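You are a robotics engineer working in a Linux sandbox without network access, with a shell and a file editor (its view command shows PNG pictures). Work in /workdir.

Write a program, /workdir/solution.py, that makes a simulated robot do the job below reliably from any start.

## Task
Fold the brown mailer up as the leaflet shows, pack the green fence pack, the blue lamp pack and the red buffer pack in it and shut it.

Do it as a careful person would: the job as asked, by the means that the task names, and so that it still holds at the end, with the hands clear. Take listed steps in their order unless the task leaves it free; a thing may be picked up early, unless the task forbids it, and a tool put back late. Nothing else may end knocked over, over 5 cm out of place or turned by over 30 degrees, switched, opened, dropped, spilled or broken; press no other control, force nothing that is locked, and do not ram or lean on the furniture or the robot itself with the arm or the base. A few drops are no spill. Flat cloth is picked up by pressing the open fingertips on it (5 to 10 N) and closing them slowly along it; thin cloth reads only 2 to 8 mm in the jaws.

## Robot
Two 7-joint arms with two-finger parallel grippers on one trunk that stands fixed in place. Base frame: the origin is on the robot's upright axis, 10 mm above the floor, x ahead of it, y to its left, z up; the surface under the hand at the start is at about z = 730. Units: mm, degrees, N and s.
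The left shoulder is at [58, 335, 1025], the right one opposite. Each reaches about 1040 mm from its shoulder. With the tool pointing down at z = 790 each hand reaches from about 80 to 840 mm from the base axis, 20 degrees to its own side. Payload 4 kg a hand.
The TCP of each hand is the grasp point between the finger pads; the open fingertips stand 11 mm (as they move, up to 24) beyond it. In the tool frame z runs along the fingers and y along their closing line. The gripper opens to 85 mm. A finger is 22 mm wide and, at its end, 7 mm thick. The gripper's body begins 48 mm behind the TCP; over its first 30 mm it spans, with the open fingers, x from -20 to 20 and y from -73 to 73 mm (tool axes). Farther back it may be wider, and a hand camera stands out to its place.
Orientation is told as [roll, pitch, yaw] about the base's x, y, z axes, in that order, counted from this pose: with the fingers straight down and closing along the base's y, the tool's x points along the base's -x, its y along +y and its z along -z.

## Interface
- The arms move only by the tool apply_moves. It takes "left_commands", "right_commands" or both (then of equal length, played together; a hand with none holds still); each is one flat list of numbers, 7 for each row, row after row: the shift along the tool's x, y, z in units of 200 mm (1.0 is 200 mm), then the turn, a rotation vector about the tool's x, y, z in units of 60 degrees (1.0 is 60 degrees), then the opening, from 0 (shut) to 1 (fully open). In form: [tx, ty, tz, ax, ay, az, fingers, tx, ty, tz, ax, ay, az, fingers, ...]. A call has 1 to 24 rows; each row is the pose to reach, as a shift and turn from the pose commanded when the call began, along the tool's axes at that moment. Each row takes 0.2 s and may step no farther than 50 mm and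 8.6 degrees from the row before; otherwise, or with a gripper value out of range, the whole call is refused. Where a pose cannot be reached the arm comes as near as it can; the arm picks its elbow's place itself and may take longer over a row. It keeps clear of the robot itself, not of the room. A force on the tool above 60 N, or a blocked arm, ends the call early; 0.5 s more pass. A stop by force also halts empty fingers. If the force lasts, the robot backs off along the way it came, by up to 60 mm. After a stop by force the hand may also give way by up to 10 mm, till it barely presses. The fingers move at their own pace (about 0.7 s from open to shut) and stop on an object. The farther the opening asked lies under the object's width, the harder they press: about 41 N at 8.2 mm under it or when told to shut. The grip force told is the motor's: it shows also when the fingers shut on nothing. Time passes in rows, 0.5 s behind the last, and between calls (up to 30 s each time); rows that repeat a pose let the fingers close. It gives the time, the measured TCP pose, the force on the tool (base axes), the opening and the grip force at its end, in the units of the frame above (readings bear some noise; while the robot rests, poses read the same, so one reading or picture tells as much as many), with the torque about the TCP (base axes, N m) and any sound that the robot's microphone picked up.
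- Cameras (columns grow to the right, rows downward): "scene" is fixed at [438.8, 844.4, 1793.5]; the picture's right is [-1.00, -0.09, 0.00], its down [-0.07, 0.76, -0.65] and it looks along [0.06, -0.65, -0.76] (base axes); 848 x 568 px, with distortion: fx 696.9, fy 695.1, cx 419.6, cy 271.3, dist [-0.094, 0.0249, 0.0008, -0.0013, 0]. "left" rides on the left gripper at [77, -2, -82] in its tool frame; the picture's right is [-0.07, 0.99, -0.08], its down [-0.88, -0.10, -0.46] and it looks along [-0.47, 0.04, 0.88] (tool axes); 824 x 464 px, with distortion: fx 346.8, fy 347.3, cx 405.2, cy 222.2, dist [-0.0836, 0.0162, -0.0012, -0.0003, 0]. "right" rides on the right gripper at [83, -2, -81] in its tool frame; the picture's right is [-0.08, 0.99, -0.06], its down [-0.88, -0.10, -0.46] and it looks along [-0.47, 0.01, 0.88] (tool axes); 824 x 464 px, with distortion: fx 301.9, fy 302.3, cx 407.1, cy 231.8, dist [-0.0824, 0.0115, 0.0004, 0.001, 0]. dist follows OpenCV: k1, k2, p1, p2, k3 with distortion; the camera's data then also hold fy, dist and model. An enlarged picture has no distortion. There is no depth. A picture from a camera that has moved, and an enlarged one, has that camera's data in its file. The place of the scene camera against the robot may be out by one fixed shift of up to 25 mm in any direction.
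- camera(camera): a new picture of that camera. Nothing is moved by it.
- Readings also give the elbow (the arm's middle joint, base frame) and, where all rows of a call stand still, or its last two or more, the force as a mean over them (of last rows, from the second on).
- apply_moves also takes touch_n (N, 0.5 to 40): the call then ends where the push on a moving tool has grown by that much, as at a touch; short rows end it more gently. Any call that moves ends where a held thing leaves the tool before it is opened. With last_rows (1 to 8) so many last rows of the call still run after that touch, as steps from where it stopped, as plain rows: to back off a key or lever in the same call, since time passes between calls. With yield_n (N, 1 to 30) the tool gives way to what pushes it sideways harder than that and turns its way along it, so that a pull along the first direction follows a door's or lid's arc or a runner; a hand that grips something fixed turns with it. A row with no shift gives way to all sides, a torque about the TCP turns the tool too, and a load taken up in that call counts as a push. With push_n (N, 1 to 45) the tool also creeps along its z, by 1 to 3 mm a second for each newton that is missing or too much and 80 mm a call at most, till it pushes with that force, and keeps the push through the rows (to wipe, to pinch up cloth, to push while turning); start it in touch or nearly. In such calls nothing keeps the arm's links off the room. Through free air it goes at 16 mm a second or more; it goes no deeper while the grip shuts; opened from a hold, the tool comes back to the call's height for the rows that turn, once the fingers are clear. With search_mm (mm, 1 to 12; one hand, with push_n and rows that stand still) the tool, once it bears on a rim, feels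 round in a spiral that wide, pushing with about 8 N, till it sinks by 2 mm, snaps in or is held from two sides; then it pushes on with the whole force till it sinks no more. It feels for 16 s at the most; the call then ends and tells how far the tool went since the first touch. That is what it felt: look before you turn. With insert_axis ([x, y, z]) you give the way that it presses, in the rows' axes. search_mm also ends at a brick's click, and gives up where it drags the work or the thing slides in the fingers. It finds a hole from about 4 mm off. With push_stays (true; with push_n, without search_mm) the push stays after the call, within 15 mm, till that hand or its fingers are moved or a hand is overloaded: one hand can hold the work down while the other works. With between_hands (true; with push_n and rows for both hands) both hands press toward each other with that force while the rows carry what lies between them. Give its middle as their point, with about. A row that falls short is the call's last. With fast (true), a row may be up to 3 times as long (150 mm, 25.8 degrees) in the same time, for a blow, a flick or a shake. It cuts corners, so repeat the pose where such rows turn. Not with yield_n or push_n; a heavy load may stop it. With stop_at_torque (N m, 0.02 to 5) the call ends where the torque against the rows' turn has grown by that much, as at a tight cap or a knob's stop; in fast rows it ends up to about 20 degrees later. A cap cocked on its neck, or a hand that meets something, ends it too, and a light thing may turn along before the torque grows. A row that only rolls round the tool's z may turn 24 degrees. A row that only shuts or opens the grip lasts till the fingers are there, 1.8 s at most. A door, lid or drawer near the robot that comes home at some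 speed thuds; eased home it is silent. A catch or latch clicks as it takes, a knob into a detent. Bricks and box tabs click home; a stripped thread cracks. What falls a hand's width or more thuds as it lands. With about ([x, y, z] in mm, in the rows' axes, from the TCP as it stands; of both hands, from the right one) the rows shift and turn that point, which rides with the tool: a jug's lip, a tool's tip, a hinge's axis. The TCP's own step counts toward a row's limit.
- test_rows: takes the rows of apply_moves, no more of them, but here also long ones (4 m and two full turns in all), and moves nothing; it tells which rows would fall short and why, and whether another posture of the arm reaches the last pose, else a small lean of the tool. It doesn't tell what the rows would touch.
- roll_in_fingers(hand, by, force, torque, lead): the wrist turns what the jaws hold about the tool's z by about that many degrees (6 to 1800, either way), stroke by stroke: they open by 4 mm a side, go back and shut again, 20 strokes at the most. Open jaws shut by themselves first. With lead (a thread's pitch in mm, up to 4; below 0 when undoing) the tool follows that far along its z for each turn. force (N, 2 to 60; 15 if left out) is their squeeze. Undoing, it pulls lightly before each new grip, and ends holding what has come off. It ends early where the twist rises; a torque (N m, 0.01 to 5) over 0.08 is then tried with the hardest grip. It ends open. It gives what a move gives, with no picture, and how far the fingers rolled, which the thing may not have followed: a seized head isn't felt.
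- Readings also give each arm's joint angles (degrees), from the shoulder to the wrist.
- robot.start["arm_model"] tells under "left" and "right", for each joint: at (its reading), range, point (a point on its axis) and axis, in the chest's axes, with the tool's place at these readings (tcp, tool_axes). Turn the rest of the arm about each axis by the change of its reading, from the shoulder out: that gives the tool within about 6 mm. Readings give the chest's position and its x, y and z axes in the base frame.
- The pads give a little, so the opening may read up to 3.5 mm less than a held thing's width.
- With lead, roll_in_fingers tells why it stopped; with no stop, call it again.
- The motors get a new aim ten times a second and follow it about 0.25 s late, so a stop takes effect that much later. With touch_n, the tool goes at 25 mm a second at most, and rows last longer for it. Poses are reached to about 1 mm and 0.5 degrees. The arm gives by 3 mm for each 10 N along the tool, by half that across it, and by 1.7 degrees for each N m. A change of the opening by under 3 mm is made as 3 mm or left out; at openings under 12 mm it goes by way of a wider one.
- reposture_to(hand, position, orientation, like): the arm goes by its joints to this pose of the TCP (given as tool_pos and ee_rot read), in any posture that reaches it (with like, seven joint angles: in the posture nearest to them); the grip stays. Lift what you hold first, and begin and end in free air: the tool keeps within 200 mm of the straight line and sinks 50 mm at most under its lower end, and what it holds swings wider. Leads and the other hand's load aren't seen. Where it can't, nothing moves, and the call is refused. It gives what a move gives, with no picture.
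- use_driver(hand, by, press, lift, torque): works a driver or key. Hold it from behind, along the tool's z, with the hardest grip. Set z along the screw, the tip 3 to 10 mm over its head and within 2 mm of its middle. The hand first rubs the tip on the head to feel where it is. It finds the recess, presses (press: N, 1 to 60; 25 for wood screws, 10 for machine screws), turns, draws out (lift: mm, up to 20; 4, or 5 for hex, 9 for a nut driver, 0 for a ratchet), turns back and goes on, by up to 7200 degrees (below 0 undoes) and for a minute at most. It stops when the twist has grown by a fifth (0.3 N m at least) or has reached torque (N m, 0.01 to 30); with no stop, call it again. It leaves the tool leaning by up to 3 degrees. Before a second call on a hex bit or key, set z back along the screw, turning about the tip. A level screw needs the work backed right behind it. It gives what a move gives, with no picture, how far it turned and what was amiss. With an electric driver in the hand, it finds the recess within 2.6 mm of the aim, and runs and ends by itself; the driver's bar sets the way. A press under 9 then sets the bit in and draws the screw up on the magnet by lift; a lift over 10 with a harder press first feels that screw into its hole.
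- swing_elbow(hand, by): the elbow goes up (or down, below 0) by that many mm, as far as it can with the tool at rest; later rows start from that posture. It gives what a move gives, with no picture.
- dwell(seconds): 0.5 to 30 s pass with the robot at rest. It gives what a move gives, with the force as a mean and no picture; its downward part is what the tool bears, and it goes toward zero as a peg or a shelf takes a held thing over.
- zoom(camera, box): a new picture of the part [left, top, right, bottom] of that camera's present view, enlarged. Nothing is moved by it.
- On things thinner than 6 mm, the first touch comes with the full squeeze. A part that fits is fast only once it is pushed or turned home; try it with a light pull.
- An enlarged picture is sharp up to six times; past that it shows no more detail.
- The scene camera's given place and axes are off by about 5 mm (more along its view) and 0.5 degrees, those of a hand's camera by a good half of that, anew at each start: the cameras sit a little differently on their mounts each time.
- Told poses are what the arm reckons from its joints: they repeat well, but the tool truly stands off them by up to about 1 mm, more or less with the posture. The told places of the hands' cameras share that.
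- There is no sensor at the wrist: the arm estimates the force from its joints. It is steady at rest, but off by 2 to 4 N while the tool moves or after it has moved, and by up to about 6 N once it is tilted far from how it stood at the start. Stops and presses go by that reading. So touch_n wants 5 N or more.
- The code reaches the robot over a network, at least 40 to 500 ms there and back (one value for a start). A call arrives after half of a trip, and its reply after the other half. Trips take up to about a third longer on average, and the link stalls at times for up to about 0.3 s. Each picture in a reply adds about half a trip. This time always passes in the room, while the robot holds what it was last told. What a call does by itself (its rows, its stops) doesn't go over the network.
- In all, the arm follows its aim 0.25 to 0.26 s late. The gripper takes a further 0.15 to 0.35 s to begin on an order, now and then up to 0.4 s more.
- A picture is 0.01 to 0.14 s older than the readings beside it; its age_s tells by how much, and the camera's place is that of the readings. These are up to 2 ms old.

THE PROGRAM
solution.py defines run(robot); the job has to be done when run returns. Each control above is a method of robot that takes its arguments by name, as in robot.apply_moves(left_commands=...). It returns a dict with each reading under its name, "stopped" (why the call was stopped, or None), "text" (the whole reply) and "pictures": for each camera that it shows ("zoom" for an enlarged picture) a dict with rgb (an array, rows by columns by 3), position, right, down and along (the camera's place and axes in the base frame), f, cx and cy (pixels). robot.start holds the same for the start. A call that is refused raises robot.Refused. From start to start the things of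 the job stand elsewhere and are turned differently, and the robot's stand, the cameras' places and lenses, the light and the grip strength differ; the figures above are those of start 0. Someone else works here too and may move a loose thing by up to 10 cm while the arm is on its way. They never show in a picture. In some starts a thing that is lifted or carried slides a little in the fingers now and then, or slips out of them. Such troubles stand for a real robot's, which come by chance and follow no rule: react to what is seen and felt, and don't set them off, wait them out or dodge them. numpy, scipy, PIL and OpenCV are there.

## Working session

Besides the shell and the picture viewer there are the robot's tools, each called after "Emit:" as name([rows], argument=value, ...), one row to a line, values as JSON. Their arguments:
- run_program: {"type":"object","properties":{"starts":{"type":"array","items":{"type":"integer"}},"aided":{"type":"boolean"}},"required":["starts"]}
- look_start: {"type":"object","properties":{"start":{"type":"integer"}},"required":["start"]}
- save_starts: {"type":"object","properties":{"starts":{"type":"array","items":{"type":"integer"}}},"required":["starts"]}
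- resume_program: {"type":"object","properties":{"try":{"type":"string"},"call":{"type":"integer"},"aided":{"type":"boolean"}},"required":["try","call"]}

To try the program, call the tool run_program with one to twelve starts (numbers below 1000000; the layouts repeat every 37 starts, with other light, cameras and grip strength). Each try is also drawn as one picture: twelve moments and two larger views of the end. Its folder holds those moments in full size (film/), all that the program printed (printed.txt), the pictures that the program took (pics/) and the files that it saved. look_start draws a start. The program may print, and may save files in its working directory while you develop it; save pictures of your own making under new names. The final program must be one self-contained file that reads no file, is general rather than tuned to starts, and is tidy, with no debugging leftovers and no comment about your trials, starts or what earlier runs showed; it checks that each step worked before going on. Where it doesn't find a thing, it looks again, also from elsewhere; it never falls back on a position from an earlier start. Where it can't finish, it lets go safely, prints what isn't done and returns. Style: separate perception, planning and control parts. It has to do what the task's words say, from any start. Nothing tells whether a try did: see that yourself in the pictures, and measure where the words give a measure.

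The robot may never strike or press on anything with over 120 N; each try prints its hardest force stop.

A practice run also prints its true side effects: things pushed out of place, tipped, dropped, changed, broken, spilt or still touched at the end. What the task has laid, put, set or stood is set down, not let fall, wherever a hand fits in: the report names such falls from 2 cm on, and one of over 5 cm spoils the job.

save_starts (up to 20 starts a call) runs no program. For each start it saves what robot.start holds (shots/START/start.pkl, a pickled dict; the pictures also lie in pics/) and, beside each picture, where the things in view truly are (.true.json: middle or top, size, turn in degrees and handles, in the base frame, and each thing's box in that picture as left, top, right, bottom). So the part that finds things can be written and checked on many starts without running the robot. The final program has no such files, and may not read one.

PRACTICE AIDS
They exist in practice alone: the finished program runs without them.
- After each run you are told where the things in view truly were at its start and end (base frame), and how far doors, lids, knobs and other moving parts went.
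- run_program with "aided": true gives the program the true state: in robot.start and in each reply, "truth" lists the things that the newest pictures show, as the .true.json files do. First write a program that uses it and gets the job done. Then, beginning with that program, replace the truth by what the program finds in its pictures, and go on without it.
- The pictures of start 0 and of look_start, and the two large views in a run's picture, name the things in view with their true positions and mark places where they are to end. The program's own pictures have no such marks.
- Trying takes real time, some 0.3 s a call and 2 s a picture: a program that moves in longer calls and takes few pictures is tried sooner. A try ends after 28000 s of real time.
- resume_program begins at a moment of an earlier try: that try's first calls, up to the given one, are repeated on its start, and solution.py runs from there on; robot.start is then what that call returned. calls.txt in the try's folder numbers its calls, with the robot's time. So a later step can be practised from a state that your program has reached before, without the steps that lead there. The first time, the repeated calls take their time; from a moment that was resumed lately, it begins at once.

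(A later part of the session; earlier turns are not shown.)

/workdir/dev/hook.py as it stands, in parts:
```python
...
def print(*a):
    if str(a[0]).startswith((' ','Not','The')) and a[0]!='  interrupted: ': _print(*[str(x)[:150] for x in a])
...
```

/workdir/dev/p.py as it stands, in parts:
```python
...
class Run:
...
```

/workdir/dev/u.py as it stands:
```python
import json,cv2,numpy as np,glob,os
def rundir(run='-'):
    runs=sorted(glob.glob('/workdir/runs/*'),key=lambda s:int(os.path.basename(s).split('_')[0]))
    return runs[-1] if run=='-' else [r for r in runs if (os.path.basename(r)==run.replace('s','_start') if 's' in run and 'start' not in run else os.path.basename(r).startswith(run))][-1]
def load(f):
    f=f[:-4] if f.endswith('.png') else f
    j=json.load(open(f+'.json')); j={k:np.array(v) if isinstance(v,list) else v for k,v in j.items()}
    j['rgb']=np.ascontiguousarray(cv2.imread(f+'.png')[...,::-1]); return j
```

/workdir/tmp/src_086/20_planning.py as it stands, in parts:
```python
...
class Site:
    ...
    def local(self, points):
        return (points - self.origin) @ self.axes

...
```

```bash
cd /workdir && python3 - <<'E'
from PIL import Image
d='runs/087_start28/pics/'
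M=Image.new('RGB',(1650,310))
for i,f in enumerate(['274_right','279_right','295_right']): M.paste(Image.open(d+f+'.png').resize((550,310)),(550*i,0))
M.save('tmp/a.png')
E
dev/mk scene=0; cat dev/hook.py | cut -c1-220 | sed -n '/^class _Spy/,$p' | head -70
```

```text
class _Spy:
    def __init__(s,r): s.r=r; s.n=_CALL; s.T={}; s.start=r.start; s.Refused=r.Refused; s.log=[]; s.pics=[]
    def __getattr__(s,name):
        def f(**kw):
            o=getattr(s.r,name)(**kw); s.n+=1
            for t in o.get('truth',[]): s.T[t['name']]=t
            if name=='apply_moves':
                if o['stopped'] and 'held thing' not in o['stopped'] and 'as was asked' not in o['stopped']: print('   stop',s.n,o['stopped'][:90])
                for l in o['text'].split('\n'):
                    if 'out of reach' in l: print('   !',s.n,l.replace('out of reach, approached as far as the arm can','OOR')[:130])
            return o
        return f
def _truth(T,s):
    t={}; R=rot(Z,s['yaw'])
    for n,e in T.items():
        if n.endswith(' ear') and abs(e['axis'][2])>.3: a=np.array(e['axis'])@R; a*=np.sign(a[2]); t[n.split()[3]]=90+np.degrees(np.arctan2(a[1],a[2]))*(1 if 'front' in n else -1)
    for n,e in T.items():
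        if n=='brown mailer': t.update(x=e['centre'][0],y=e['centre'][1],yaw=e['yaw'])
        elif 'now' in e and n.startswith('brown'): t[_SH.get(n[13:],n[13:])]=e['now']
    return t
def _trace(job,tag):
    A=job.arms; m=Site(job.state); t=_truth({e['name']:e for e in A.reply.get('truth',[])},job.state); o=f'{A.robot.n} {tag}'
    for k in SIDES:
        p=A.pose(k); tip=m.local(p.p+p.R[:,2]*tip_length(p.gap))
        if tip[2]<235 or p.gap<80: o+=f" {'LR'[k>0]}{np.round(tip).astype(int).tolist()}g{p.gap:.1f}{'/%.0f'%A.reading(k,'grip_force') if A.reading(k,'grip_force')>1 and p.gap>5 else ''}f{np.round(A.reading(k,'ft_force')
    for k,v in t.items():
        if abs(v-job.tl.get(k,0))>1.4: o+=f' {_ab(k)}={v:.0f}'; job.tl[k]=v
    open('trace.txt','a').write(o+(f" [{A.reply['heard']}]" if A.reply.get('heard') else '')+'\n')
if 'drops' in _OPT:
    _DROPS=[[float(x) for x in g.split(',') if x] for g in _OPT['drops'].split('/')]; _pp=plan_pack; _play=Arms.play; TRIES=8
    class _PL(list): pass
    def plan_pack(m,k,pack,below):
        p=_PL(_pp(m,k,pack,below)); p.args=(m,k,pack,below); return p
    def _play2(s,plan):
        if isinstance(plan,_PL):
            m,k,pack,below=plan.args; tip,turn,tilt=pack_grip(m,k,pack)
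            if beyond_wall(m,pack)<m.H+20: _print(' est',np.round(m.local(np.array(pack[:3]))).astype(int).tolist(),'p%.0f lean%.0f'%(pack.pitch,np.degrees(np.arcsin(turn[1,2]))),end=';')
            if _DROPS[below]:
                i=max(i for i,mv in enumerate(plan) if mv.pace==25 and mv.holds); high=m.H+32+pack.length/2*abs(sin(tilt-np.clip(tilt,0,35)))
                _play(s,plan[:i]); g=s.aims[k].gap; u=m.L/2+_DROPS[below].pop(0)
                t=lambda u,g: m.pose([k*u,-8,high],rot(U,11)@inward(k,np.clip(tilt,0,35)),g)
                s.follow({k:[raised(s.aims[k],max(0,high-tip[2]-25))]+[t(m.L/2+85,g)]*int(beyond_wall(m,pack)>4)+[t(u+75,g)]},25)
                s.follow({k:[t(u+10,g),t(u-15,pack.width+4)]+[t(0,pack.width+4)]*int(u>15)},25)
                T=[e for e in s.robot.camera(camera='scene').get('truth',[])+s.reply.get('truth',[]) if list(PACK_COLOURS)[below] in e['name'] and 'pack' in e['name']]
                _print('\n drop %.0f ->'%(k*u),T and (np.round(m.local(np.array(T[0]['centre']))).astype(int).tolist(),'yaw',round((T[0]['yaw']-m.state['yaw']+90)%180-90),'tilt',T[0]['tilt']),end=';')
                raise Trouble('')
        _play(s,plan)
    Arms.play=_play2
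_run=run
def run(robot):
    global _SAVED,_FIRST,_CALL
    if _MANY:
        _SAVED=min(_MANY,key=lambda s:np.linalg.norm(lookout(s['job']['state'],-1).p-robot.start['left_tool_pos'])); _FIRST,_CALL=_SAVED['step'],_SAVED['call']
    spy=_Spy(robot); J=Job; init,steps,obs,view,follow,survey,prep=J.__init__,J.steps,J.observe,Arms.view,Arms.follow,J.survey,Arms.prepare; jobs=[]
    if _SAVED: spy.start={**robot.dwell(seconds=.5),**{k:robot.start.get(k,v) for k,v in _SAVED['start'].items()}}; spy.n+=1
    def init2(s,r):
        init(s,r); jobs.append(s); s.tl={}
        if _SAVED: s.__dict__.update(_SAVED['job']); s.arms.casts=_SAVED['casts']
        if 'fallen' in _OPT: k,*sz=map(float,_OPT['fallen'].split(',')); c=list(PACK_COLOURS)[len(s.packed)]; s.carriers[c],s.sizes[c]=int(k),tuple(sz)
    def steps2(s):
        for i,(name,act,done) in enumerate(steps(s)):
            def act2(a,i=i,act=act,name=name):
                open('trace.txt','a').write(f'== {i} {name} {a}\n')
                pickle.dump(dict(step=i,attempt=a,call=spy.n,job={k:v for k,v in s.__dict__.items() if k!='arms'},casts=s.arms.casts,start={k:spy.start[k] for k in ('arm_model','chest axes','chest position')}),open('step
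                s.tag=f'{i}{"abcdefgh"[a]}'; act(a)
            if _FIRST<=i<=_LAST: yield name,act2,done
    def view2(s,k):
        v=view(s,k); v.rec=(spy.n,HAND[k],s.casts[k],tuple(s.pose(k))); pickle.dump((v.rec,jobs[0].tag,dict(spy.T)),open('views.pkl','ab')); return v
    def report(s,expected):
        t=_truth(spy.T,s.state); o=f' {s.tag}@{spy.n}'
```

View /workdir/tmp/a.png

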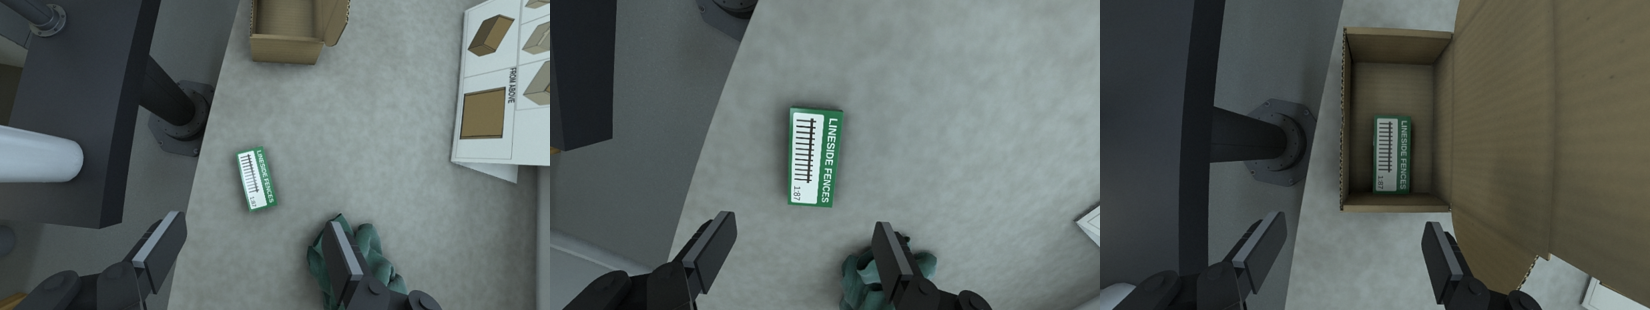

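```bash
cd /workdir && python3 - <<'E'
s=open('dev/hook.py').read()
s=s.replace("""    open('trace.txt','a').write(o+(f" [{A""","""    for e in A.reply.get('truth',[]):
        if e['name'].endswith(' pack'):
            c=m.local(np.array(e['centre']))
            if np.linalg.norm(c-job.tl.get(e['name'],0))>2.5 and (abs(c[0])<200 or job.tag[:2] in('12','13','14')): o+=f" {e['name'][0].upper()}{np.round(c).astype(int).tolist()}t{e.get('tilt',0):.0f}".replace(', ',','); job.tl[e['name']]=c
    open('trace.txt','a').write(o+(f" [{A""",1)
open('dev/hook.py','w').write(s)
E
dev/mk scene=0
```

```text
(no output)
```

Emit:
run_program(starts=[28], aided=true)

```text
start 28: the program ran to its end; ended at 889 s after 420 calls; force stops 0; side effects: none; picture: runs/088_start28/film.png
truly, at the start (base frame, mm): brown mailer middle [567.0, 44.0, 748.0], turned -94.0 degrees; green fence pack middle [475.0, -337.0, 755.0], turned -72.0 degrees; brown mailer inside top [572.0, 44.0, 749.0], turned -94.0 degrees; blue lamp pack middle [507.0, 390.0, 754.0], turned -92.0 degrees; red buffer pack middle [628.0, 390.0, 754.0], turned -84.0 degrees; brown mailer left inner wall middle [584.0, 268.0, 748.0], turned to 0.0 degrees (shut 90.0, open 0.0); brown mailer left wall top middle [581.0, 229.0, 748.0], turned to 0.0 degrees (shut 90.0, open 0.0); brown mailer right wall top middle [553.0, -141.0, 748.0], turned to 0.0 degrees (shut 90.0, open 0.0); brown mailer right outer wall middle [556.0, -102.0, 748.0], turned to 0.0 degrees (shut 90.0, open 0.0); brown mailer left outer wall middle [578.0, 190.0, 748.0], turned to 0.0 degrees (shut 90.0, open 0.0); brown mailer right inner wall middle [551.0, -180.0, 748.0], turned to 0.0 degrees (shut 90.0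, open 0.0); brown mailer right front ear middle [456.0, -85.0, 748.0], turned to -0.0 degrees (shut 90.0, open 0.0); brown mailer left front ear middle [476.0, 188.0, 748.0], turned to -0.0 degrees (shut 90.0, open 0.0); brown mailer right back ear middle [658.0, -100.0, 748.0], turned to 0.0 degrees (shut 90.0, open 0.0); brown mailer left back ear middle [679.0, 173.0, 748.0], turned to 0.0 degrees (shut 90.0, open 0.0); blue plug middle [717.0, 412.0, 753.0], turned 72.0 degrees
truly, at the end (base frame, mm): brown mailer left wall top middle [499.0, 135.0, 819.0], turned to 93.4 degrees (shut 90.0, open 0.0); brown mailer right wall top middle [515.0, -79.0, 819.0], turned to 92.1 degrees (shut 90.0, open 0.0); brown mailer left outer wall middle [499.0, 139.0, 784.0], turned to 89.6 degrees (shut 90.0, open 0.0); brown mailer left lid wing middle [501.0, 126.0, 790.0], turned to 93.7 degrees (shut 90.0, open 0.0); brown mailer right outer wall middle [515.0, -82.0, 784.0], turned to 89.6 degrees (shut 90.0, open 0.0); brown mailer right lid wing middle [515.0, -69.0, 790.0], turned to 93.8 degrees (shut 90.0, open 0.0); brown mailer left inner wall middle [499.0, 132.0, 784.0], turned to 86.1 degrees (shut 90.0, open 0.0); brown mailer right inner wall middle [515.0, -75.0, 784.0], turned to 87.3 degrees (shut 90.0, open 0.0); brown mailer lid middle [507.0, 28.0, 817.0], turned to 90.9 degrees (shut 90.0, open 0.0); brown mailer back wall middle [573.0, 33.0, 784.0], turned to 91.1 degrees (shut 90.0, open 0.0); brown mailer front wall middle [440.0, 23.0, 783.0], turned to 89.3 degrees (shut 90.0, open 0.0); brown mailer tuck flap middle [443.0, 24.0, 782.0], turned to 88.7 degrees (shut 90.0, open 0.0); blue plug middle [717.0, 412.0, 753.0], turned 72.0 degrees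; red plug middle [790.0, 439.0, 753.0], turned 80.0 degrees; yellow plug middle [761.0, 479.0, 753.0], turned 115.0 degrees; green t-shirt middle [679.0, -517.0, 778.0], its own corners (two of the hem, then the upper outer ends) [[758.0, -521.0, 748.0], [685.0, -521.0, 747.0], [642.0, -413.0, 747.0], [724.0, -599.0, 747.0]], the middle of its top edge [599.0, -484.0, 751.0], 20% lying open
truly, parts that move: brown mailer left inner wall turns from 90 (shut) to 0 (open) degrees: 0 at the start, 0 to 100 on the way, 86.1 at the end; brown mailer left wall top turns from 90 (shut) to 0 (open) degrees: 0 at the start, 0 to 99.7 on the way, 93.4 at the end; brown mailer right wall top turns from 90 (shut) to 0 (open) degrees: 0 at the start, 0 to 99.4 on the way, 92.1 at the end; brown mailer right outer wall turns from 90 (shut) to 0 (open) degrees: 0 at the start, 0 to 90.3 on the way, 89.6 at the end; brown mailer left outer wall turns from 90 (shut) to 0 (open) degrees: 0 at the start, 0 to 90.3 on the way, 89.6 at the end; brown mailer right inner wall turns from 90 (shut) to 0 (open) degrees: 0 at the start, 0 to 100.1 on the way, 87.3 at the end; brown mailer right front ear turns from 90 (shut) to 0 (open) degrees: -0 at the start, -13.8 to 151.1 on the way, 89.6 at the end; brown mailer left front ear turns from 90 (shut) to 0 (open) degrees: -0 at the start, -13.8 to 152.4 on the way, 89.6 at the end
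x=567 y=44 yaw=-94 L=221 W=135 H=72 [ 0.1 -0.5 -0.6 -0.2 -0.2  0.6]
 1a@42 F=84 ; 2a@66 B=46 lid~0 lw=1 rw=4 ; 3a@78 B=80 lid~3 ; 4a@84 ; 4a@95 B=77 x=507 y=28 yaw=-90 ; 5a@111 F=78 B=74 lfe=91 lbe=89 ; 6a@126 rfe=90 rbe=90 ; 7a@143 F=83 lo=41 ; 8a@161 ro=41 ; 10a@174 B=80 ; 10a@205 F=89 B=88 ro=90 rt=94 ri=85 click; 11a@232 F~88 B=89 lo=90 lt=95 li=85 click; 12a@257 ;  interrupted: the left hand does not hold what it should
 13a@281 ; 13a@286 ; 13b@295 ; 13b@318 ; 14a@342 ; 15a@365 lid~-3 tuck=61 ; 16a@381 lw=94 ; 17a@398 rw=94 ; 18a@420 lid~117 tuck~90 ;The mailer is folded, packed and shut.
```

```bash
cd /workdir; cat > tmp/l1.py <<'E'
import sys; sys.path.insert(0,'/workdir/dev')
from p import *
R=Run('088s28'); o=R.obs[-1]; print(type(o), list(o.keys()) if isinstance(o,dict) else len(o))
E
python3 tmp/l1.py; grep -n "obs.pkl" dev/hook.py | cut -c1-300
```

```text
<class 'tuple'> 6
89:            pickle.dump((s.tag,s.before,outs,[v.rec for v in views],dict(spy.T),s.state),open('obs.pkl','ab')); report(s,outs[0] if outs else {})
```

```bash
cd /workdir && wc -l src/* && cat src/40_job*
```

```text
  138 src/00_head.py
  256 src/10_perception.py
  170 src/11_perception.py
  740 src/20_planning.py
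  164 src/30_control.py
  215 src/40_job.py
 1683 total

# ======================================================================================
# The job
# ======================================================================================

TRIES = 4


class Job:
    """Goes through the leaflet's steps; after each one it looks at the mailer, and repeats what did not work."""

    def __init__(self, robot):
        self.arms = Arms(robot)
        self.state = flat_mailer(x=480, y=0, z=738, yaw=SQUARE, L=212, W=129, H=73)
        self.table = None        # where the blank lay at first, and so where there is sure to be table
        self.locked, self.packed = [], []
        self.carriers, self.sizes = {}, {}   # by colour: the hand that last went for a pack, and the pack's size

    def steps(self):
        """Each step's name, what it does at an attempt, and the test that it is done."""
        def folded(least, *keys):
            return lambda: all(self.state[key] >= least for key in keys)

        yield "find the mailer", self.survey, lambda: self.table is not None
        yield "fold the front wall up", self.fold_front, folded(74, "front")
        yield "lift the back wall", self.raise_back, folded(22, "back")
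        yield "fold the back wall up", self.fold_back, folded(74, "back")
        yield "square the mailer up", self.square_up, None
        for k, side in HAND.items():
            yield f"fold the {side} ears in", partial(self.fold_ears, k), folded(70, *ear_keys(k))
        for k, side in HAND.items():
            yield f"lift the {side} wall", partial(self.raise_side, k), folded(28, f"{side} outer")
        yield "square the mailer up", self.square_up, None
        yield "lock one side wall", self.lock_side, lambda: len(self.locked) >= 1
        yield "lock the other side wall", self.lock_side, lambda: len(self.locked) == 2
        for colour in PACK_COLOURS:
            yield f"put the {colour} pack in", partial(self.put_in, colour), lambda c=colour: c in self.packed
        yield "fold the tuck flap", self.fold_tuck, folded(45, "tuck")
        for k, side in HAND.items():
            yield f"fold the {side} wing", partial(self.fold_wing, k), folded(84, f"{side} wing")
        yield "shut the lid", self.shut, folded(86, "lid")

    def look_from(self, number, hands=SIDES):
        self.arms.go_to({k: lookout(self.state, k, number) for k in hands})
        return [self.arms.view(k) for k in hands]

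    def observe(self, *outcomes):
        """Bring the mailer's state up to date, looking again from elsewhere while the pictures do not bear it out."""
        for numbers in ([0], [1, 0], [5, 0]):
            views = [view for number in numbers for view in self.look_from(number)]
            self.state = track(self.state, outcomes, views)
            if support(self.state, views) > 0.7:
                return views
        raise Trouble("the mailer does not look as it should")

    def carry_out(self, plan, widest=OPEN):
        """Play a plan; gives whether it ran to its end.  If not, the hands back off, opened no wider than told."""
        try:
            self.arms.play(plan)
        except Trouble as trouble:
            print(f"  interrupted: {trouble}")
            self.arms.withdraw(widest)
            return False
        return True

    def perform(self, plans, *outcomes):
        self.carry_out(self.arms.prepare(plans))
        self.observe(*outcomes)

    def survey(self, attempt):
        for k in SIDES:
            pose = lookout(self.state, k)
            self.arms.take_posture(k, pose, self.arms.models[k].best_posture([pose])[0])
        found = find_blank(self.state, self.look_from([0, 1, 5, 6][attempt]))
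        if found:
            self.state = found
            views = [view for number in (1, 2, 3, 0) for view in self.look_from(number)]
            self.state = measure_blank(found, views)
            if support(self.state, views) > 0.7:
                self.table = footprint(self.state)

    def fold_front(self, attempt):
        k = -lid_side(self.state)
        self.perform([plan_front(Site(self.state), hand, attempt) for hand in (k, -k)], {"front": 82})

    def raise_back(self, attempt):
        k = lid_side(self.state)
        plans = [plan_raise_back(Site(self.state), hand, swivel, attempt)
                 for swivel in (0, -15, 12, -30, 22, 32) for hand in (k, -k)]
        self.perform(plans, {"back": 45, "lid": 1, "left wing": 1, "right wing": 1})

    def fold_back(self, attempt):
        k = lid_side(self.state)
        ways = [(k, swivel) for swivel in swivels(self.state, 32)] + [(-k, 0), (k, -k * 14), (-k, k * 14)]
        self.perform([plan_overfold_back(Site(self.state), *way) for way in ways], {"back": 81, "lid": 3})

    def square_up(self, attempt):
        can_be_taken = self.state["back"] > 60 and self.state["lid"] < 25
        if can_be_taken and handier_place(self.state, self.table, np.zeros((0, 2))):
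            things = np.concatenate([clutter(view, self.state) for view in self.look_from(4)])
            self.observe()
            goal, k = handier_place(self.state, self.table, things), -lid_side(self.state)
            if goal:
                self.perform([plan_slide(Site(self.state), hand, Site(goal)) for hand in (k, -k)],
                             {key: goal[key] for key in PLACE})

    def fold_ears(self, k, attempt):
        plans = [plan_ears(Site(self.state), k, swivel) for swivel in swivels(self.state)]
        self.perform(plans, dict.fromkeys(ear_keys(k), 88))

    def raise_side(self, k, attempt):
        plans = [plan_raise_side(Site(self.state), k, swivel) for swivel in swivels(self.state)]
        self.perform(plans, {f"{HAND[k]} outer": 42})

    def lock_side(self, attempt):
        # A wing that leans forward would catch the rising wall once the back wall is upright, so its side comes first.
        k = max(set(SIDES) - set(self.locked),
                key=lambda k: self.state[f"{HAND[k]} wing"] + self.state[f"{HAND[k]} inner"])
        for wall in WALLS:
            if self.state[wall] < 78:
                self.perform([plan_straighten(Site(self.state), -k, wall)], {wall: 82})
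        locked, sprung = dict.fromkeys(side_keys(k), 90), dict(zip(side_keys(k), (50, 40, 60)))
        self.perform([plan_lock_side(Site(self.state), k)], {"front": 89, "back": 88, **locked},
                     {**sprung, **dict.fromkeys(ear_keys(-k) * (not self.locked), 88)})
        if "click" in self.arms.heard and self.state[f"{HAND[k]} outer"] > STANDS:
            self.state.update(locked)
            self.locked.append(k)

    def locate(self, colour):
        """A pack on the table, and the hand on whose side it lies."""
        for number in (4, 5, 6, 1, 2):
            pack = find_pack(self.look_from(number), colour, self.state, 0.75)
            if pack:
                return (1 if pack.y < self.state["y"] else -1), pack
        raise Trouble(f"the {colour} pack is nowhere to be seen")

    def approach(self, k, colour, pack, height):
        """Bring a hand over a pack and follow it if it has been moved meanwhile."""
        for _ in range(3):
            self.arms.follow({k: [over_pack(Site(self.state), k, pack, height)]})
            close = find_pack([self.arms.view(k)], colour, self.state, 0.45)
            if not close:
                break
            if np.hypot(close.x - pack.x, close.y - pack.y) < 10 and abs(sin(close.yaw - pack.yaw)) < 0.15:
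                return close if close.width > pack.width - 4 else pack
            pack = close
        raise Trouble(f"the {colour} pack is no longer where it was")

    def reach_for(self, colour, attempt):
        """Find a pack on the table and bring the hand on its side over it."""
        k, pack = self.locate(colour)
        self.arms.prepare([plan_pack(Site(self.state), k, pack, len(self.packed))])
        pack = self.approach(k, colour, pack, 115 + 30 * attempt)
        self.carriers[colour], self.sizes[colour] = k, pack[5:]
        return pack

    def stranded(self, colour):
        """Where a pack lies that has slipped from the hand in, on or next to the tray; None if it is not there."""
        k = self.carriers[colour]
        views = [view for number in (9, 8, 7) for view in self.look_from(number, [k])]
        self.observe()
        pack = find_fallen_pack(views, colour, self.sizes[colour], self.state)
        if not pack or beyond_wall(Site(self.state), pack) > self.state["H"] + 20:
            return None
        self.arms.go_to({k: lookout(self.state, k, 7)})
        return pack

    def put_in(self, colour, attempt):
        """Set a pack down in the tray; if it slips from the hand on the way, take it up again where it lands."""
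        pack = (colour in self.carriers and self.stranded(colour)) or self.reach_for(colour, attempt)
        k, below = self.carriers[colour], len(self.packed)
        for again in range(3):
            set_down = self.carry_out(plan_pack(Site(self.state), k, pack, below), widest=pack.width + 3)
            pack = None if set_down else self.stranded(colour)
            if pack and (again or not below) and flat_in_tray(Site(self.state), pack):
                self.perform([plan_centre(Site(self.state), pack)])
                pack = self.stranded(colour)
            if not pack:
                break
        from_above = self.look_from(8, [k])
        self.observe()
        if lies_in_tray(Site(self.state), pack) if pack else in_tray(colour, self.state, from_above, below):
            self.packed.append(colour)

    def fold_tuck(self, attempt):
        self.perform([plan_tuck(Site(self.state), k) for k in SIDES], {"lid": 0, "tuck": 60})

    def fold_wing(self, k, attempt):
        self.perform([plan_wing(Site(self.state), k)], {f"{HAND[k]} wing": 92})

    def shut(self, attempt):
        if 15 < self.state["lid"] < TUCKED:
            self.fold_tuck(attempt)
        self.perform([plan_shut(Site(self.state), k, attempt) for k in SIDES],
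                     {"lid": 90, "tuck": 90}, {"lid": 55, "tuck": 55})


def run(robot):
    job = Job(robot)
    steps = list(job.steps())
    for number, (name, act, done) in enumerate(steps):
        print(name)
        for attempt in range(TRIES):
            try:
                if attempt:
                    job.square_up(attempt)
                act(attempt)
            except (Trouble, ValueError, cv2.error) as trouble:   # the last two: nothing fits a picture
                print(f"  interrupted: {trouble}")
            if done is None or done():
                break
        else:
            print("Not done: " + ", ".join(step[0] for step in steps[number:]))
            return
    print("The mailer is folded, packed and shut.")
```

```bash
cd /workdir && cat src/00_head* src/11_perception*
```

```text
"""Fold a roll-end mailer from its flat blank, put three packs in it and shut it.

The file has five parts: geometry, perception, planning, control and the job itself.
Lengths are in mm, angles in degrees and forces in N.

The mailer's frame has its origin on the table under the middle of the floor panel, with u along
the front wall (to the right), v toward the lid and z up.  A side is -1 (left) or +1 (right).
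"""
import re
from collections import namedtuple
from contextlib import suppress
from functools import lru_cache, partial
from itertools import product

import cv2
import numpy as np
from scipy.optimize import least_squares
from scipy.spatial.transform import Rotation

# ======================================================================================
# Geometry
# ======================================================================================

U, V, Z = np.eye(3)
SIDES = (-1, 1)
HAND = {-1: "left", 1: "right"}
WALLS = {"front": -1, "back": 1}
OPEN = 85.0           # full opening of the jaws
REACH = 880           # farther from the base axis than this, a hand cannot pick anything up
CAMERA = np.array([80, 0, -82])   # about where a hand camera sits in the tool frame
SQUARE = -90          # yaw of a mailer whose front wall faces the robot

CARD = 3.0            # thickness of the card
WALL_TOP = 7.2        # width of the strip on top of a side wall
EAR_INSET = 3.3       # from the side crease in to the ears' creases
WING_INSET = 11.3     # from the side crease in to the wings' creases
LID_SHORT = 3.7       # the lid is this much shorter than the floor is wide
TUCK_SHORT = 6.3      # the tuck flap is this much shorter than the walls are high
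WING_SHORT = 9.0      # and so is a wing
EAR_SHORT = 4.3       # an ear ends this far from the middle of its side
PACK_HEIGHT = 16.5    # about how thick a pack is


def sin(degrees):
    return np.sin(np.radians(degrees))


def cos(degrees):
    return np.cos(np.radians(degrees))


def unit(vector):
    return np.asarray(vector, float) / np.linalg.norm(vector)


def rot(axis, degrees):
    """Rotation matrix about a unit axis."""
    return cv2.Rodrigues(np.asarray(axis, float) * np.radians(degrees))[0]


def turn_of(matrix):
    """Rotation vector of a matrix, in degrees."""
    return Rotation.from_matrix(matrix).as_rotvec(degrees=True)


def tip_length(gap):
    """How far the fingertips stand beyond the TCP at this opening."""
    return np.sqrt(57.15 ** 2 - (0.4875 * gap - 4.9) ** 2) - 32.94


# A hand's TCP, its axes, its opening and the force that its fingertips are to exert there.
Pose = namedtuple("Pose", "p R gap push", defaults=(np.zeros(3),))
Panel = namedtuple("Panel", "parent hinge axis outline")


@lru_cache(maxsize=8)
def blank_panels(length, width, height):
    """The convex panels of the flat blank by name, each after the one it hangs on."""
    a, b, h = length / 2, width / 2, height
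    panels = {}

    def add(name, parent, hinge, outward, sideways, corners):
        hinge = np.array([*hinge, CARD / 2])
        outline = np.array([hinge + out * outward + across * sideways for out, across in corners])
        panels[name] = Panel(parent, hinge, np.cross(outward, Z), outline)

    def mirrored(*corners):
        return list(corners) + [(out, -across) for out, across in reversed(corners)]

    wall, lid, deep = a - EAR_INSET, a - WING_INSET, width - LID_SHORT
    tuck, ear, wing = h - TUCK_SHORT, b - EAR_SHORT, h - WING_SHORT
    add("floor", None, (0, -b), V, U, mirrored((0, a), (width, a)))
    add("front", "floor", (0, -b), -V, U, mirrored((0, wall), (h - 0.5, wall)))
    add("back", "floor", (0, b), V, U, mirrored((0, wall), (h, wall)))
    add("lid", "back", (0, b + h), V, U, mirrored((0, lid), (deep, lid)))
    add("tuck", "lid", (0, b + h + deep), V, U,
        mirrored((0, lid - 4.2), (tuck - 16.5, lid - 4.9), (tuck - 5, lid - 9.9), (tuck, lid - 21.4)))
    for k, side in HAND.items():
        for name, s in WALLS.items():
            add(f"{side} {name} ear", name, (k * wall, s * b), k * U, s * V,
                [(0, 2), (ear, 2), (ear, h - 18.3), (0.56 * ear, h - 4.6), (0, h - 2.3)])
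        add(f"{side} outer", "floor", (k * a, 0), k * U, V, mirrored((0, b + 1.4), (h, b + 1.4)))
        add(f"{side} top", f"{side} outer", (k * (a + h), 0), k * U, V, mirrored((0, b + 1.4), (WALL_TOP, b + 1.4)))
        add(f"{side} inner", f"{side} top", (k * (a + h + WALL_TOP), 0), k * U, V,
            mirrored((0, b - 2.8), (h - 2.3, b - 5.8)))
        add(f"{side} wing", "lid", (k * lid, b + h), k * U, V,
            [(0, 2.4), (0.3 * wing, 0.045 * width), (0.65 * wing, 0.18 * width), (wing, 0.43 * width),
             (wing, 0.74 * width), (0, deep - 5.6)])
    return panels


def ear_keys(k):
    return [f"{HAND[k]} {wall} ear" for wall in WALLS]


def side_keys(k):
    return [f"{HAND[k]} {part}" for part in ("outer", "top", "inner")]


def flat_mailer(**values):
    """A mailer's state: its place (x, y, z, yaw), its size (L, W, H) and each crease's angle."""
    return {**dict.fromkeys(blank_panels(values["L"], values["W"], values["H"]), 0.0), **values}


def posed_panels(state):
    """The outline and the normal of each panel in the base frame."""
    placed = {None: (rot(Z, state["yaw"]), np.array([state["x"], state["y"], state["z"]]))}
    posed = {}
    for name, panel in blank_panels(state["L"], state["W"], state["H"]).items():
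        turn, shift = placed[panel.parent]
        if state[name]:
            fold = rot(panel.axis, state[name])
            turn, shift = turn @ fold, shift + turn @ (panel.hinge - fold @ panel.hinge)
        placed[name] = turn, shift
        posed[name] = panel.outline @ turn.T + shift, turn[:, 2]
    return posed


def measure_blank(state, views):
    """Place and size of the flat blank, and with them the errors in the cameras' given places."""
    spreads = {"x": 50, "y": 50, "z": 10, "yaw": 20, "L": 12, "W": 8, "H": 8}
    state = refine(state, views, spreads, reaches=(20, 12, 8))
    for hand in HAND.values():
        spreads.update(zip(mount_keys(hand), (3, 3, 5, 0.3, 0.3, 0.3)))
        state.update(dict.fromkeys(mount_keys(hand), 0.0))
    return refine(state, views, spreads)


def ear_angle(state, views, key):
    """Ears are seen against other card, so their angle is the one that puts their outline on a change of shade."""
    index = list(posed_panels(state)).index(key)

    def contrast(angle):
        steps = []
        for view in views:
            edges = visible_edges(view, {**state, key: angle}, against_card=True)
            if len(edges.pixel):
                inside, outside = (sample(view.rgb, (edges.pixel + out * edges.normal)[None])[0] + 8 for out in (-2, 2))
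                steps += list(np.minimum(np.abs(np.log(inside / outside)).max(1), 0.3)[edges.panel == index])
        return sum(steps) / (len(steps) + 10)

    return float(max(range(-12, 125, 3), key=contrast))


def track(before, outcomes, views):
    """The mailer's state after a step that led to one of these outcomes, or to nothing."""
    changing = list(dict.fromkeys(key for outcome in outcomes for key in outcome if key not in PLACE))
    folds = [key for key in changing if not key.endswith("ear")]
    settled = [key for key in posed_panels(before) if before[key] and not key.endswith(("ear", "top", "inner"))]
    spreads = {**PLACE, **dict.fromkeys(settled, 6), **dict.fromkeys(folds, 15)}
    score = partial(overlap, views=views)

    def fit(guesses):
        guess = max((climb(one, views, PLACE, levels=3) for one in guesses), key=score)
        return refine(climb(guess, views, {**PLACE, **dict.fromkeys(folds, 16)}, levels=3), views, spreads, guess)

    guesses = [{**before, **outcome} for outcome in outcomes] + [before]
    state = fit(guesses)
    if support(state, views) < 0.8:
        moved = [{**one, "x": one["x"] + x, "y": one["y"] + y, "yaw": one["yaw"] + yaw} for one in guesses
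                 for x in range(-100, 101, 50) for y in range(-100, 101, 50) for yaw in range(-40, 41, 20)]
        state = max(state, fit(sorted(moved, key=score)[-4:]), key=partial(support, views=views))
    return {**state, **{key: ear_angle(state, views, key) for key in changing if key not in folds}}


# ---- Packs and other things ----------------------------------------------------------

def pack_axes(pack):
    """The directions of a pack's length, width and height, as columns."""
    return rot(Z, pack.yaw) @ rot(V, -pack.pitch)


def colour_mask(view, colour):
    """The pixels of a pack's colour; glare makes them both brighter and paler."""
    hue = np.array(PACK_COLOURS[colour])
    along = (view.warm * hue[0] + view.green * hue[1]) / (hue @ hue)
    across = (view.green * hue[0] - view.warm * hue[1]) / (hue @ hue)
    glare = np.clip(view.rgb.min(2) / 90, 1, 2)
    card = view.card > 0.9
    card_hue = np.clip(np.median(np.r_[view.green[card] / view.warm[card], np.zeros(1000)]), 0.04, 0.15)
    unlike_card = np.abs(view.green - card_hue * view.warm) > 0.04 + 0.12 * view.warm
    return ((along * glare > 0.33) & (np.abs(across) < 0.45 * along) & unlike_card).astype(np.uint8)


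def colour_blobs(view, colour, level, thinnest):
    """The patches of a pack's colour, without the thinner things that touch them."""
    def disc(radius):
        across = int(radius * view.focal[0] / (view.origin[2] - level)) * 2 + 1
        return cv2.getStructuringElement(cv2.MORPH_ELLIPSE, (across, across))

    def outlines(mask):
        return cv2.findContours(mask, cv2.RETR_EXTERNAL, cv2.CHAIN_APPROX_NONE)[0]

    def describe(outline):
        inside = cv2.fillPoly(np.zeros_like(coloured), [outline], 1) > 0
        rim = white[inside & (coloured > 0)]
        if inside.sum() < 600 or len(rim) < 0.15 * inside.sum():
            return None
        labelled = np.mean(white[inside] > 1.2 * np.percentile(rim, 30) + 45) > 0.12
        return Blob(outline[:, 0], labelled, plain=len(rim) > 0.96 * inside.sum())

    coloured, white = colour_mask(view, colour), view.rgb.min(2).astype(np.uint8)
    label = (white > 1.05 * cv2.medianBlur(white, 121) + 10) & (cv2.dilate(coloured, disc(20)) > 0)
    found = []
    for mask in (coloured, coloured | label):
        mask = cv2.morphologyEx(mask, cv2.MORPH_CLOSE, np.ones((5, 5)))
        cv2.drawContours(mask, outlines(mask), -1, 1, cv2.FILLED)
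        mask &= cv2.dilate(cv2.morphologyEx(mask, cv2.MORPH_OPEN, disc(thinnest / 2)), np.ones((5, 5)))
        found += [blob for blob in map(describe, outlines(mask)) if blob]
    return found


def pack_misfit(pack, view, outline, state):
    """How many pixels outside the pack's picture each point of the outline lies."""
    cube = np.array([[x, y, z] for x in SIDES for y in SIDES for z in SIDES]) / 2
    pixels = view.project(cube * pack[5:] @ pack_axes(pack).T + pack[:3], state)
    hull = pixels[cv2.convexHull(pixels.astype(np.float32), returnPoints=False).ravel()]
    normals = (np.roll(hull, -1, 0) - hull)[:, ::-1] * [1, -1]
    normals /= np.linalg.norm(normals, axis=1, keepdims=True) + 1e-9
    return (outline @ normals.T - (hull * normals).sum(1)).max(1)


def fit_flat_pack(view, outline, state):
    """The share of an outline that a cuboid on the table explains, and that cuboid."""
    def pack(x, y, yaw, length, width, height):
        return Pack(x, y, state["z"] + height / 2, yaw, 0.0, length, width, height)

    def misfit(values):
        return np.r_[pack_misfit(pack(*values), view, outline, state), 3 * (values[5] - PACK_HEIGHT)]

    middle, sides, turn = cv2.minAreaRect(view.on_level(outline, state["z"] + 10, state)[:, :2].astype(np.float32))
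    guess = [*middle, turn + 90 * (sides[0] < sides[1]), max(sides), min(sides), PACK_HEIGHT]
    fit = least_squares(misfit, guess, loss="soft_l1", max_nfev=30)
    return np.mean(np.abs(fit.fun) < 2), pack(*fit.x)


def find_pack(views, colour, state, least_share):
    """The pack of this colour that lies flat on the table in these views, or None.

    A pack that lies face down shows no label, so its outline has to fit all the better.
    """
    fits = [(*fit_flat_pack(view, blob.outline, state), blob.labelled) for view in views
            for blob in colour_blobs(view, colour, state["z"], 24) if blob.labelled or blob.plain]
    fits = [(labelled + share + pack.width / 50, pack) for share, pack, labelled in fits
            if share > least_share + 0.15 * (not labelled) and np.hypot(pack.x, pack.y) < REACH
            and 35 < pack.width < 65 and 1.55 < pack.length / pack.width < 2.6 and abs(pack.height - PACK_HEIGHT) < 4]
    return max(fits, default=(0, None))[1]


def find_fallen_pack(views, colour, size, state):
    """A pack of known size at any height and slope, from the two neighbouring views that show it best; or None."""
    def sunk(pack):
        return max(state["z"] + CARD / 2 - pack.z + np.abs(pack_axes(pack)[2]) @ size / 2, 0)

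    def misfit(values, sights):
        pack = Pack(*values, *size)
        return np.concatenate([pack_misfit(pack, *sight, state) for sight in sights] + [np.full(30, sunk(pack))])

    seen = [[(view, blob.outline) for blob in colour_blobs(view, colour, state["z"], 12)] for view in views]
    fits = []
    for sights in (pair for one, other in zip(seen, seen[1:]) for pair in product(one, other)):
        first, second = (view.on_level(outline, state["z"] + 35, state).mean(0) for view, outline in sights)
        if np.linalg.norm(first - second) > 60:
            continue
        for yaw, pitch in ((0, -45), (0, 0), (0, 45), (0, 90), (60, 0), (120, 0)):
            guess = [*(first + second) / 2, state["yaw"] + yaw, pitch]
            fit = least_squares(misfit, guess, args=(sights,), loss="soft_l1", max_nfev=40)
            pack = Pack(*fit.x, *size)
            fits.append((np.mean(np.abs(fit.fun) < 2), pack._replace(z=pack.z + sunk(pack))))
    return max((fit for fit in fits if fit[0] > 0.45), default=(0, None))[1]


def in_tray(colour, state, views, below):
    """Whether a pack's colour shows in the tray, on top of so many packs."""
    u, v = np.meshgrid(np.arange(12, state["L"] - 12, 2) - state["L"] / 2,
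                       np.arange(4, state["W"] - 4, 2) - state["W"] / 2)
    grid = np.stack([u, v, np.full(u.shape, CARD + (below + 1) * PACK_HEIGHT)], -1)
    grid = grid @ rot(Z, state["yaw"]).T + [state["x"], state["y"], state["z"]]
    return any(4 * sample(colour_mask(view, colour), view.project(grid, state)).sum() > 600 for view in views)


def clutter(view, state):
    """Points (x, y) of the table on which coloured things other than card lie."""
    vivid = sum(colour_mask(view, colour) for colour in PACK_COLOURS) + (np.hypot(view.warm, 2 * view.green) > 0.55)
    coloured = (vivid > 0) & (view.card < 0.5) & (view.rgb.max(2) > 50)
    coloured = cv2.morphologyEx((coloured * view.clear).astype(np.uint8), cv2.MORPH_OPEN, np.ones((3, 3)))
    pixels = np.argwhere(coloured[::2, ::2])[:, ::-1] * 2
    return view.on_level(pixels, state["z"] + 10, state)[:, :2] if len(pixels) else np.zeros((0, 2))
```

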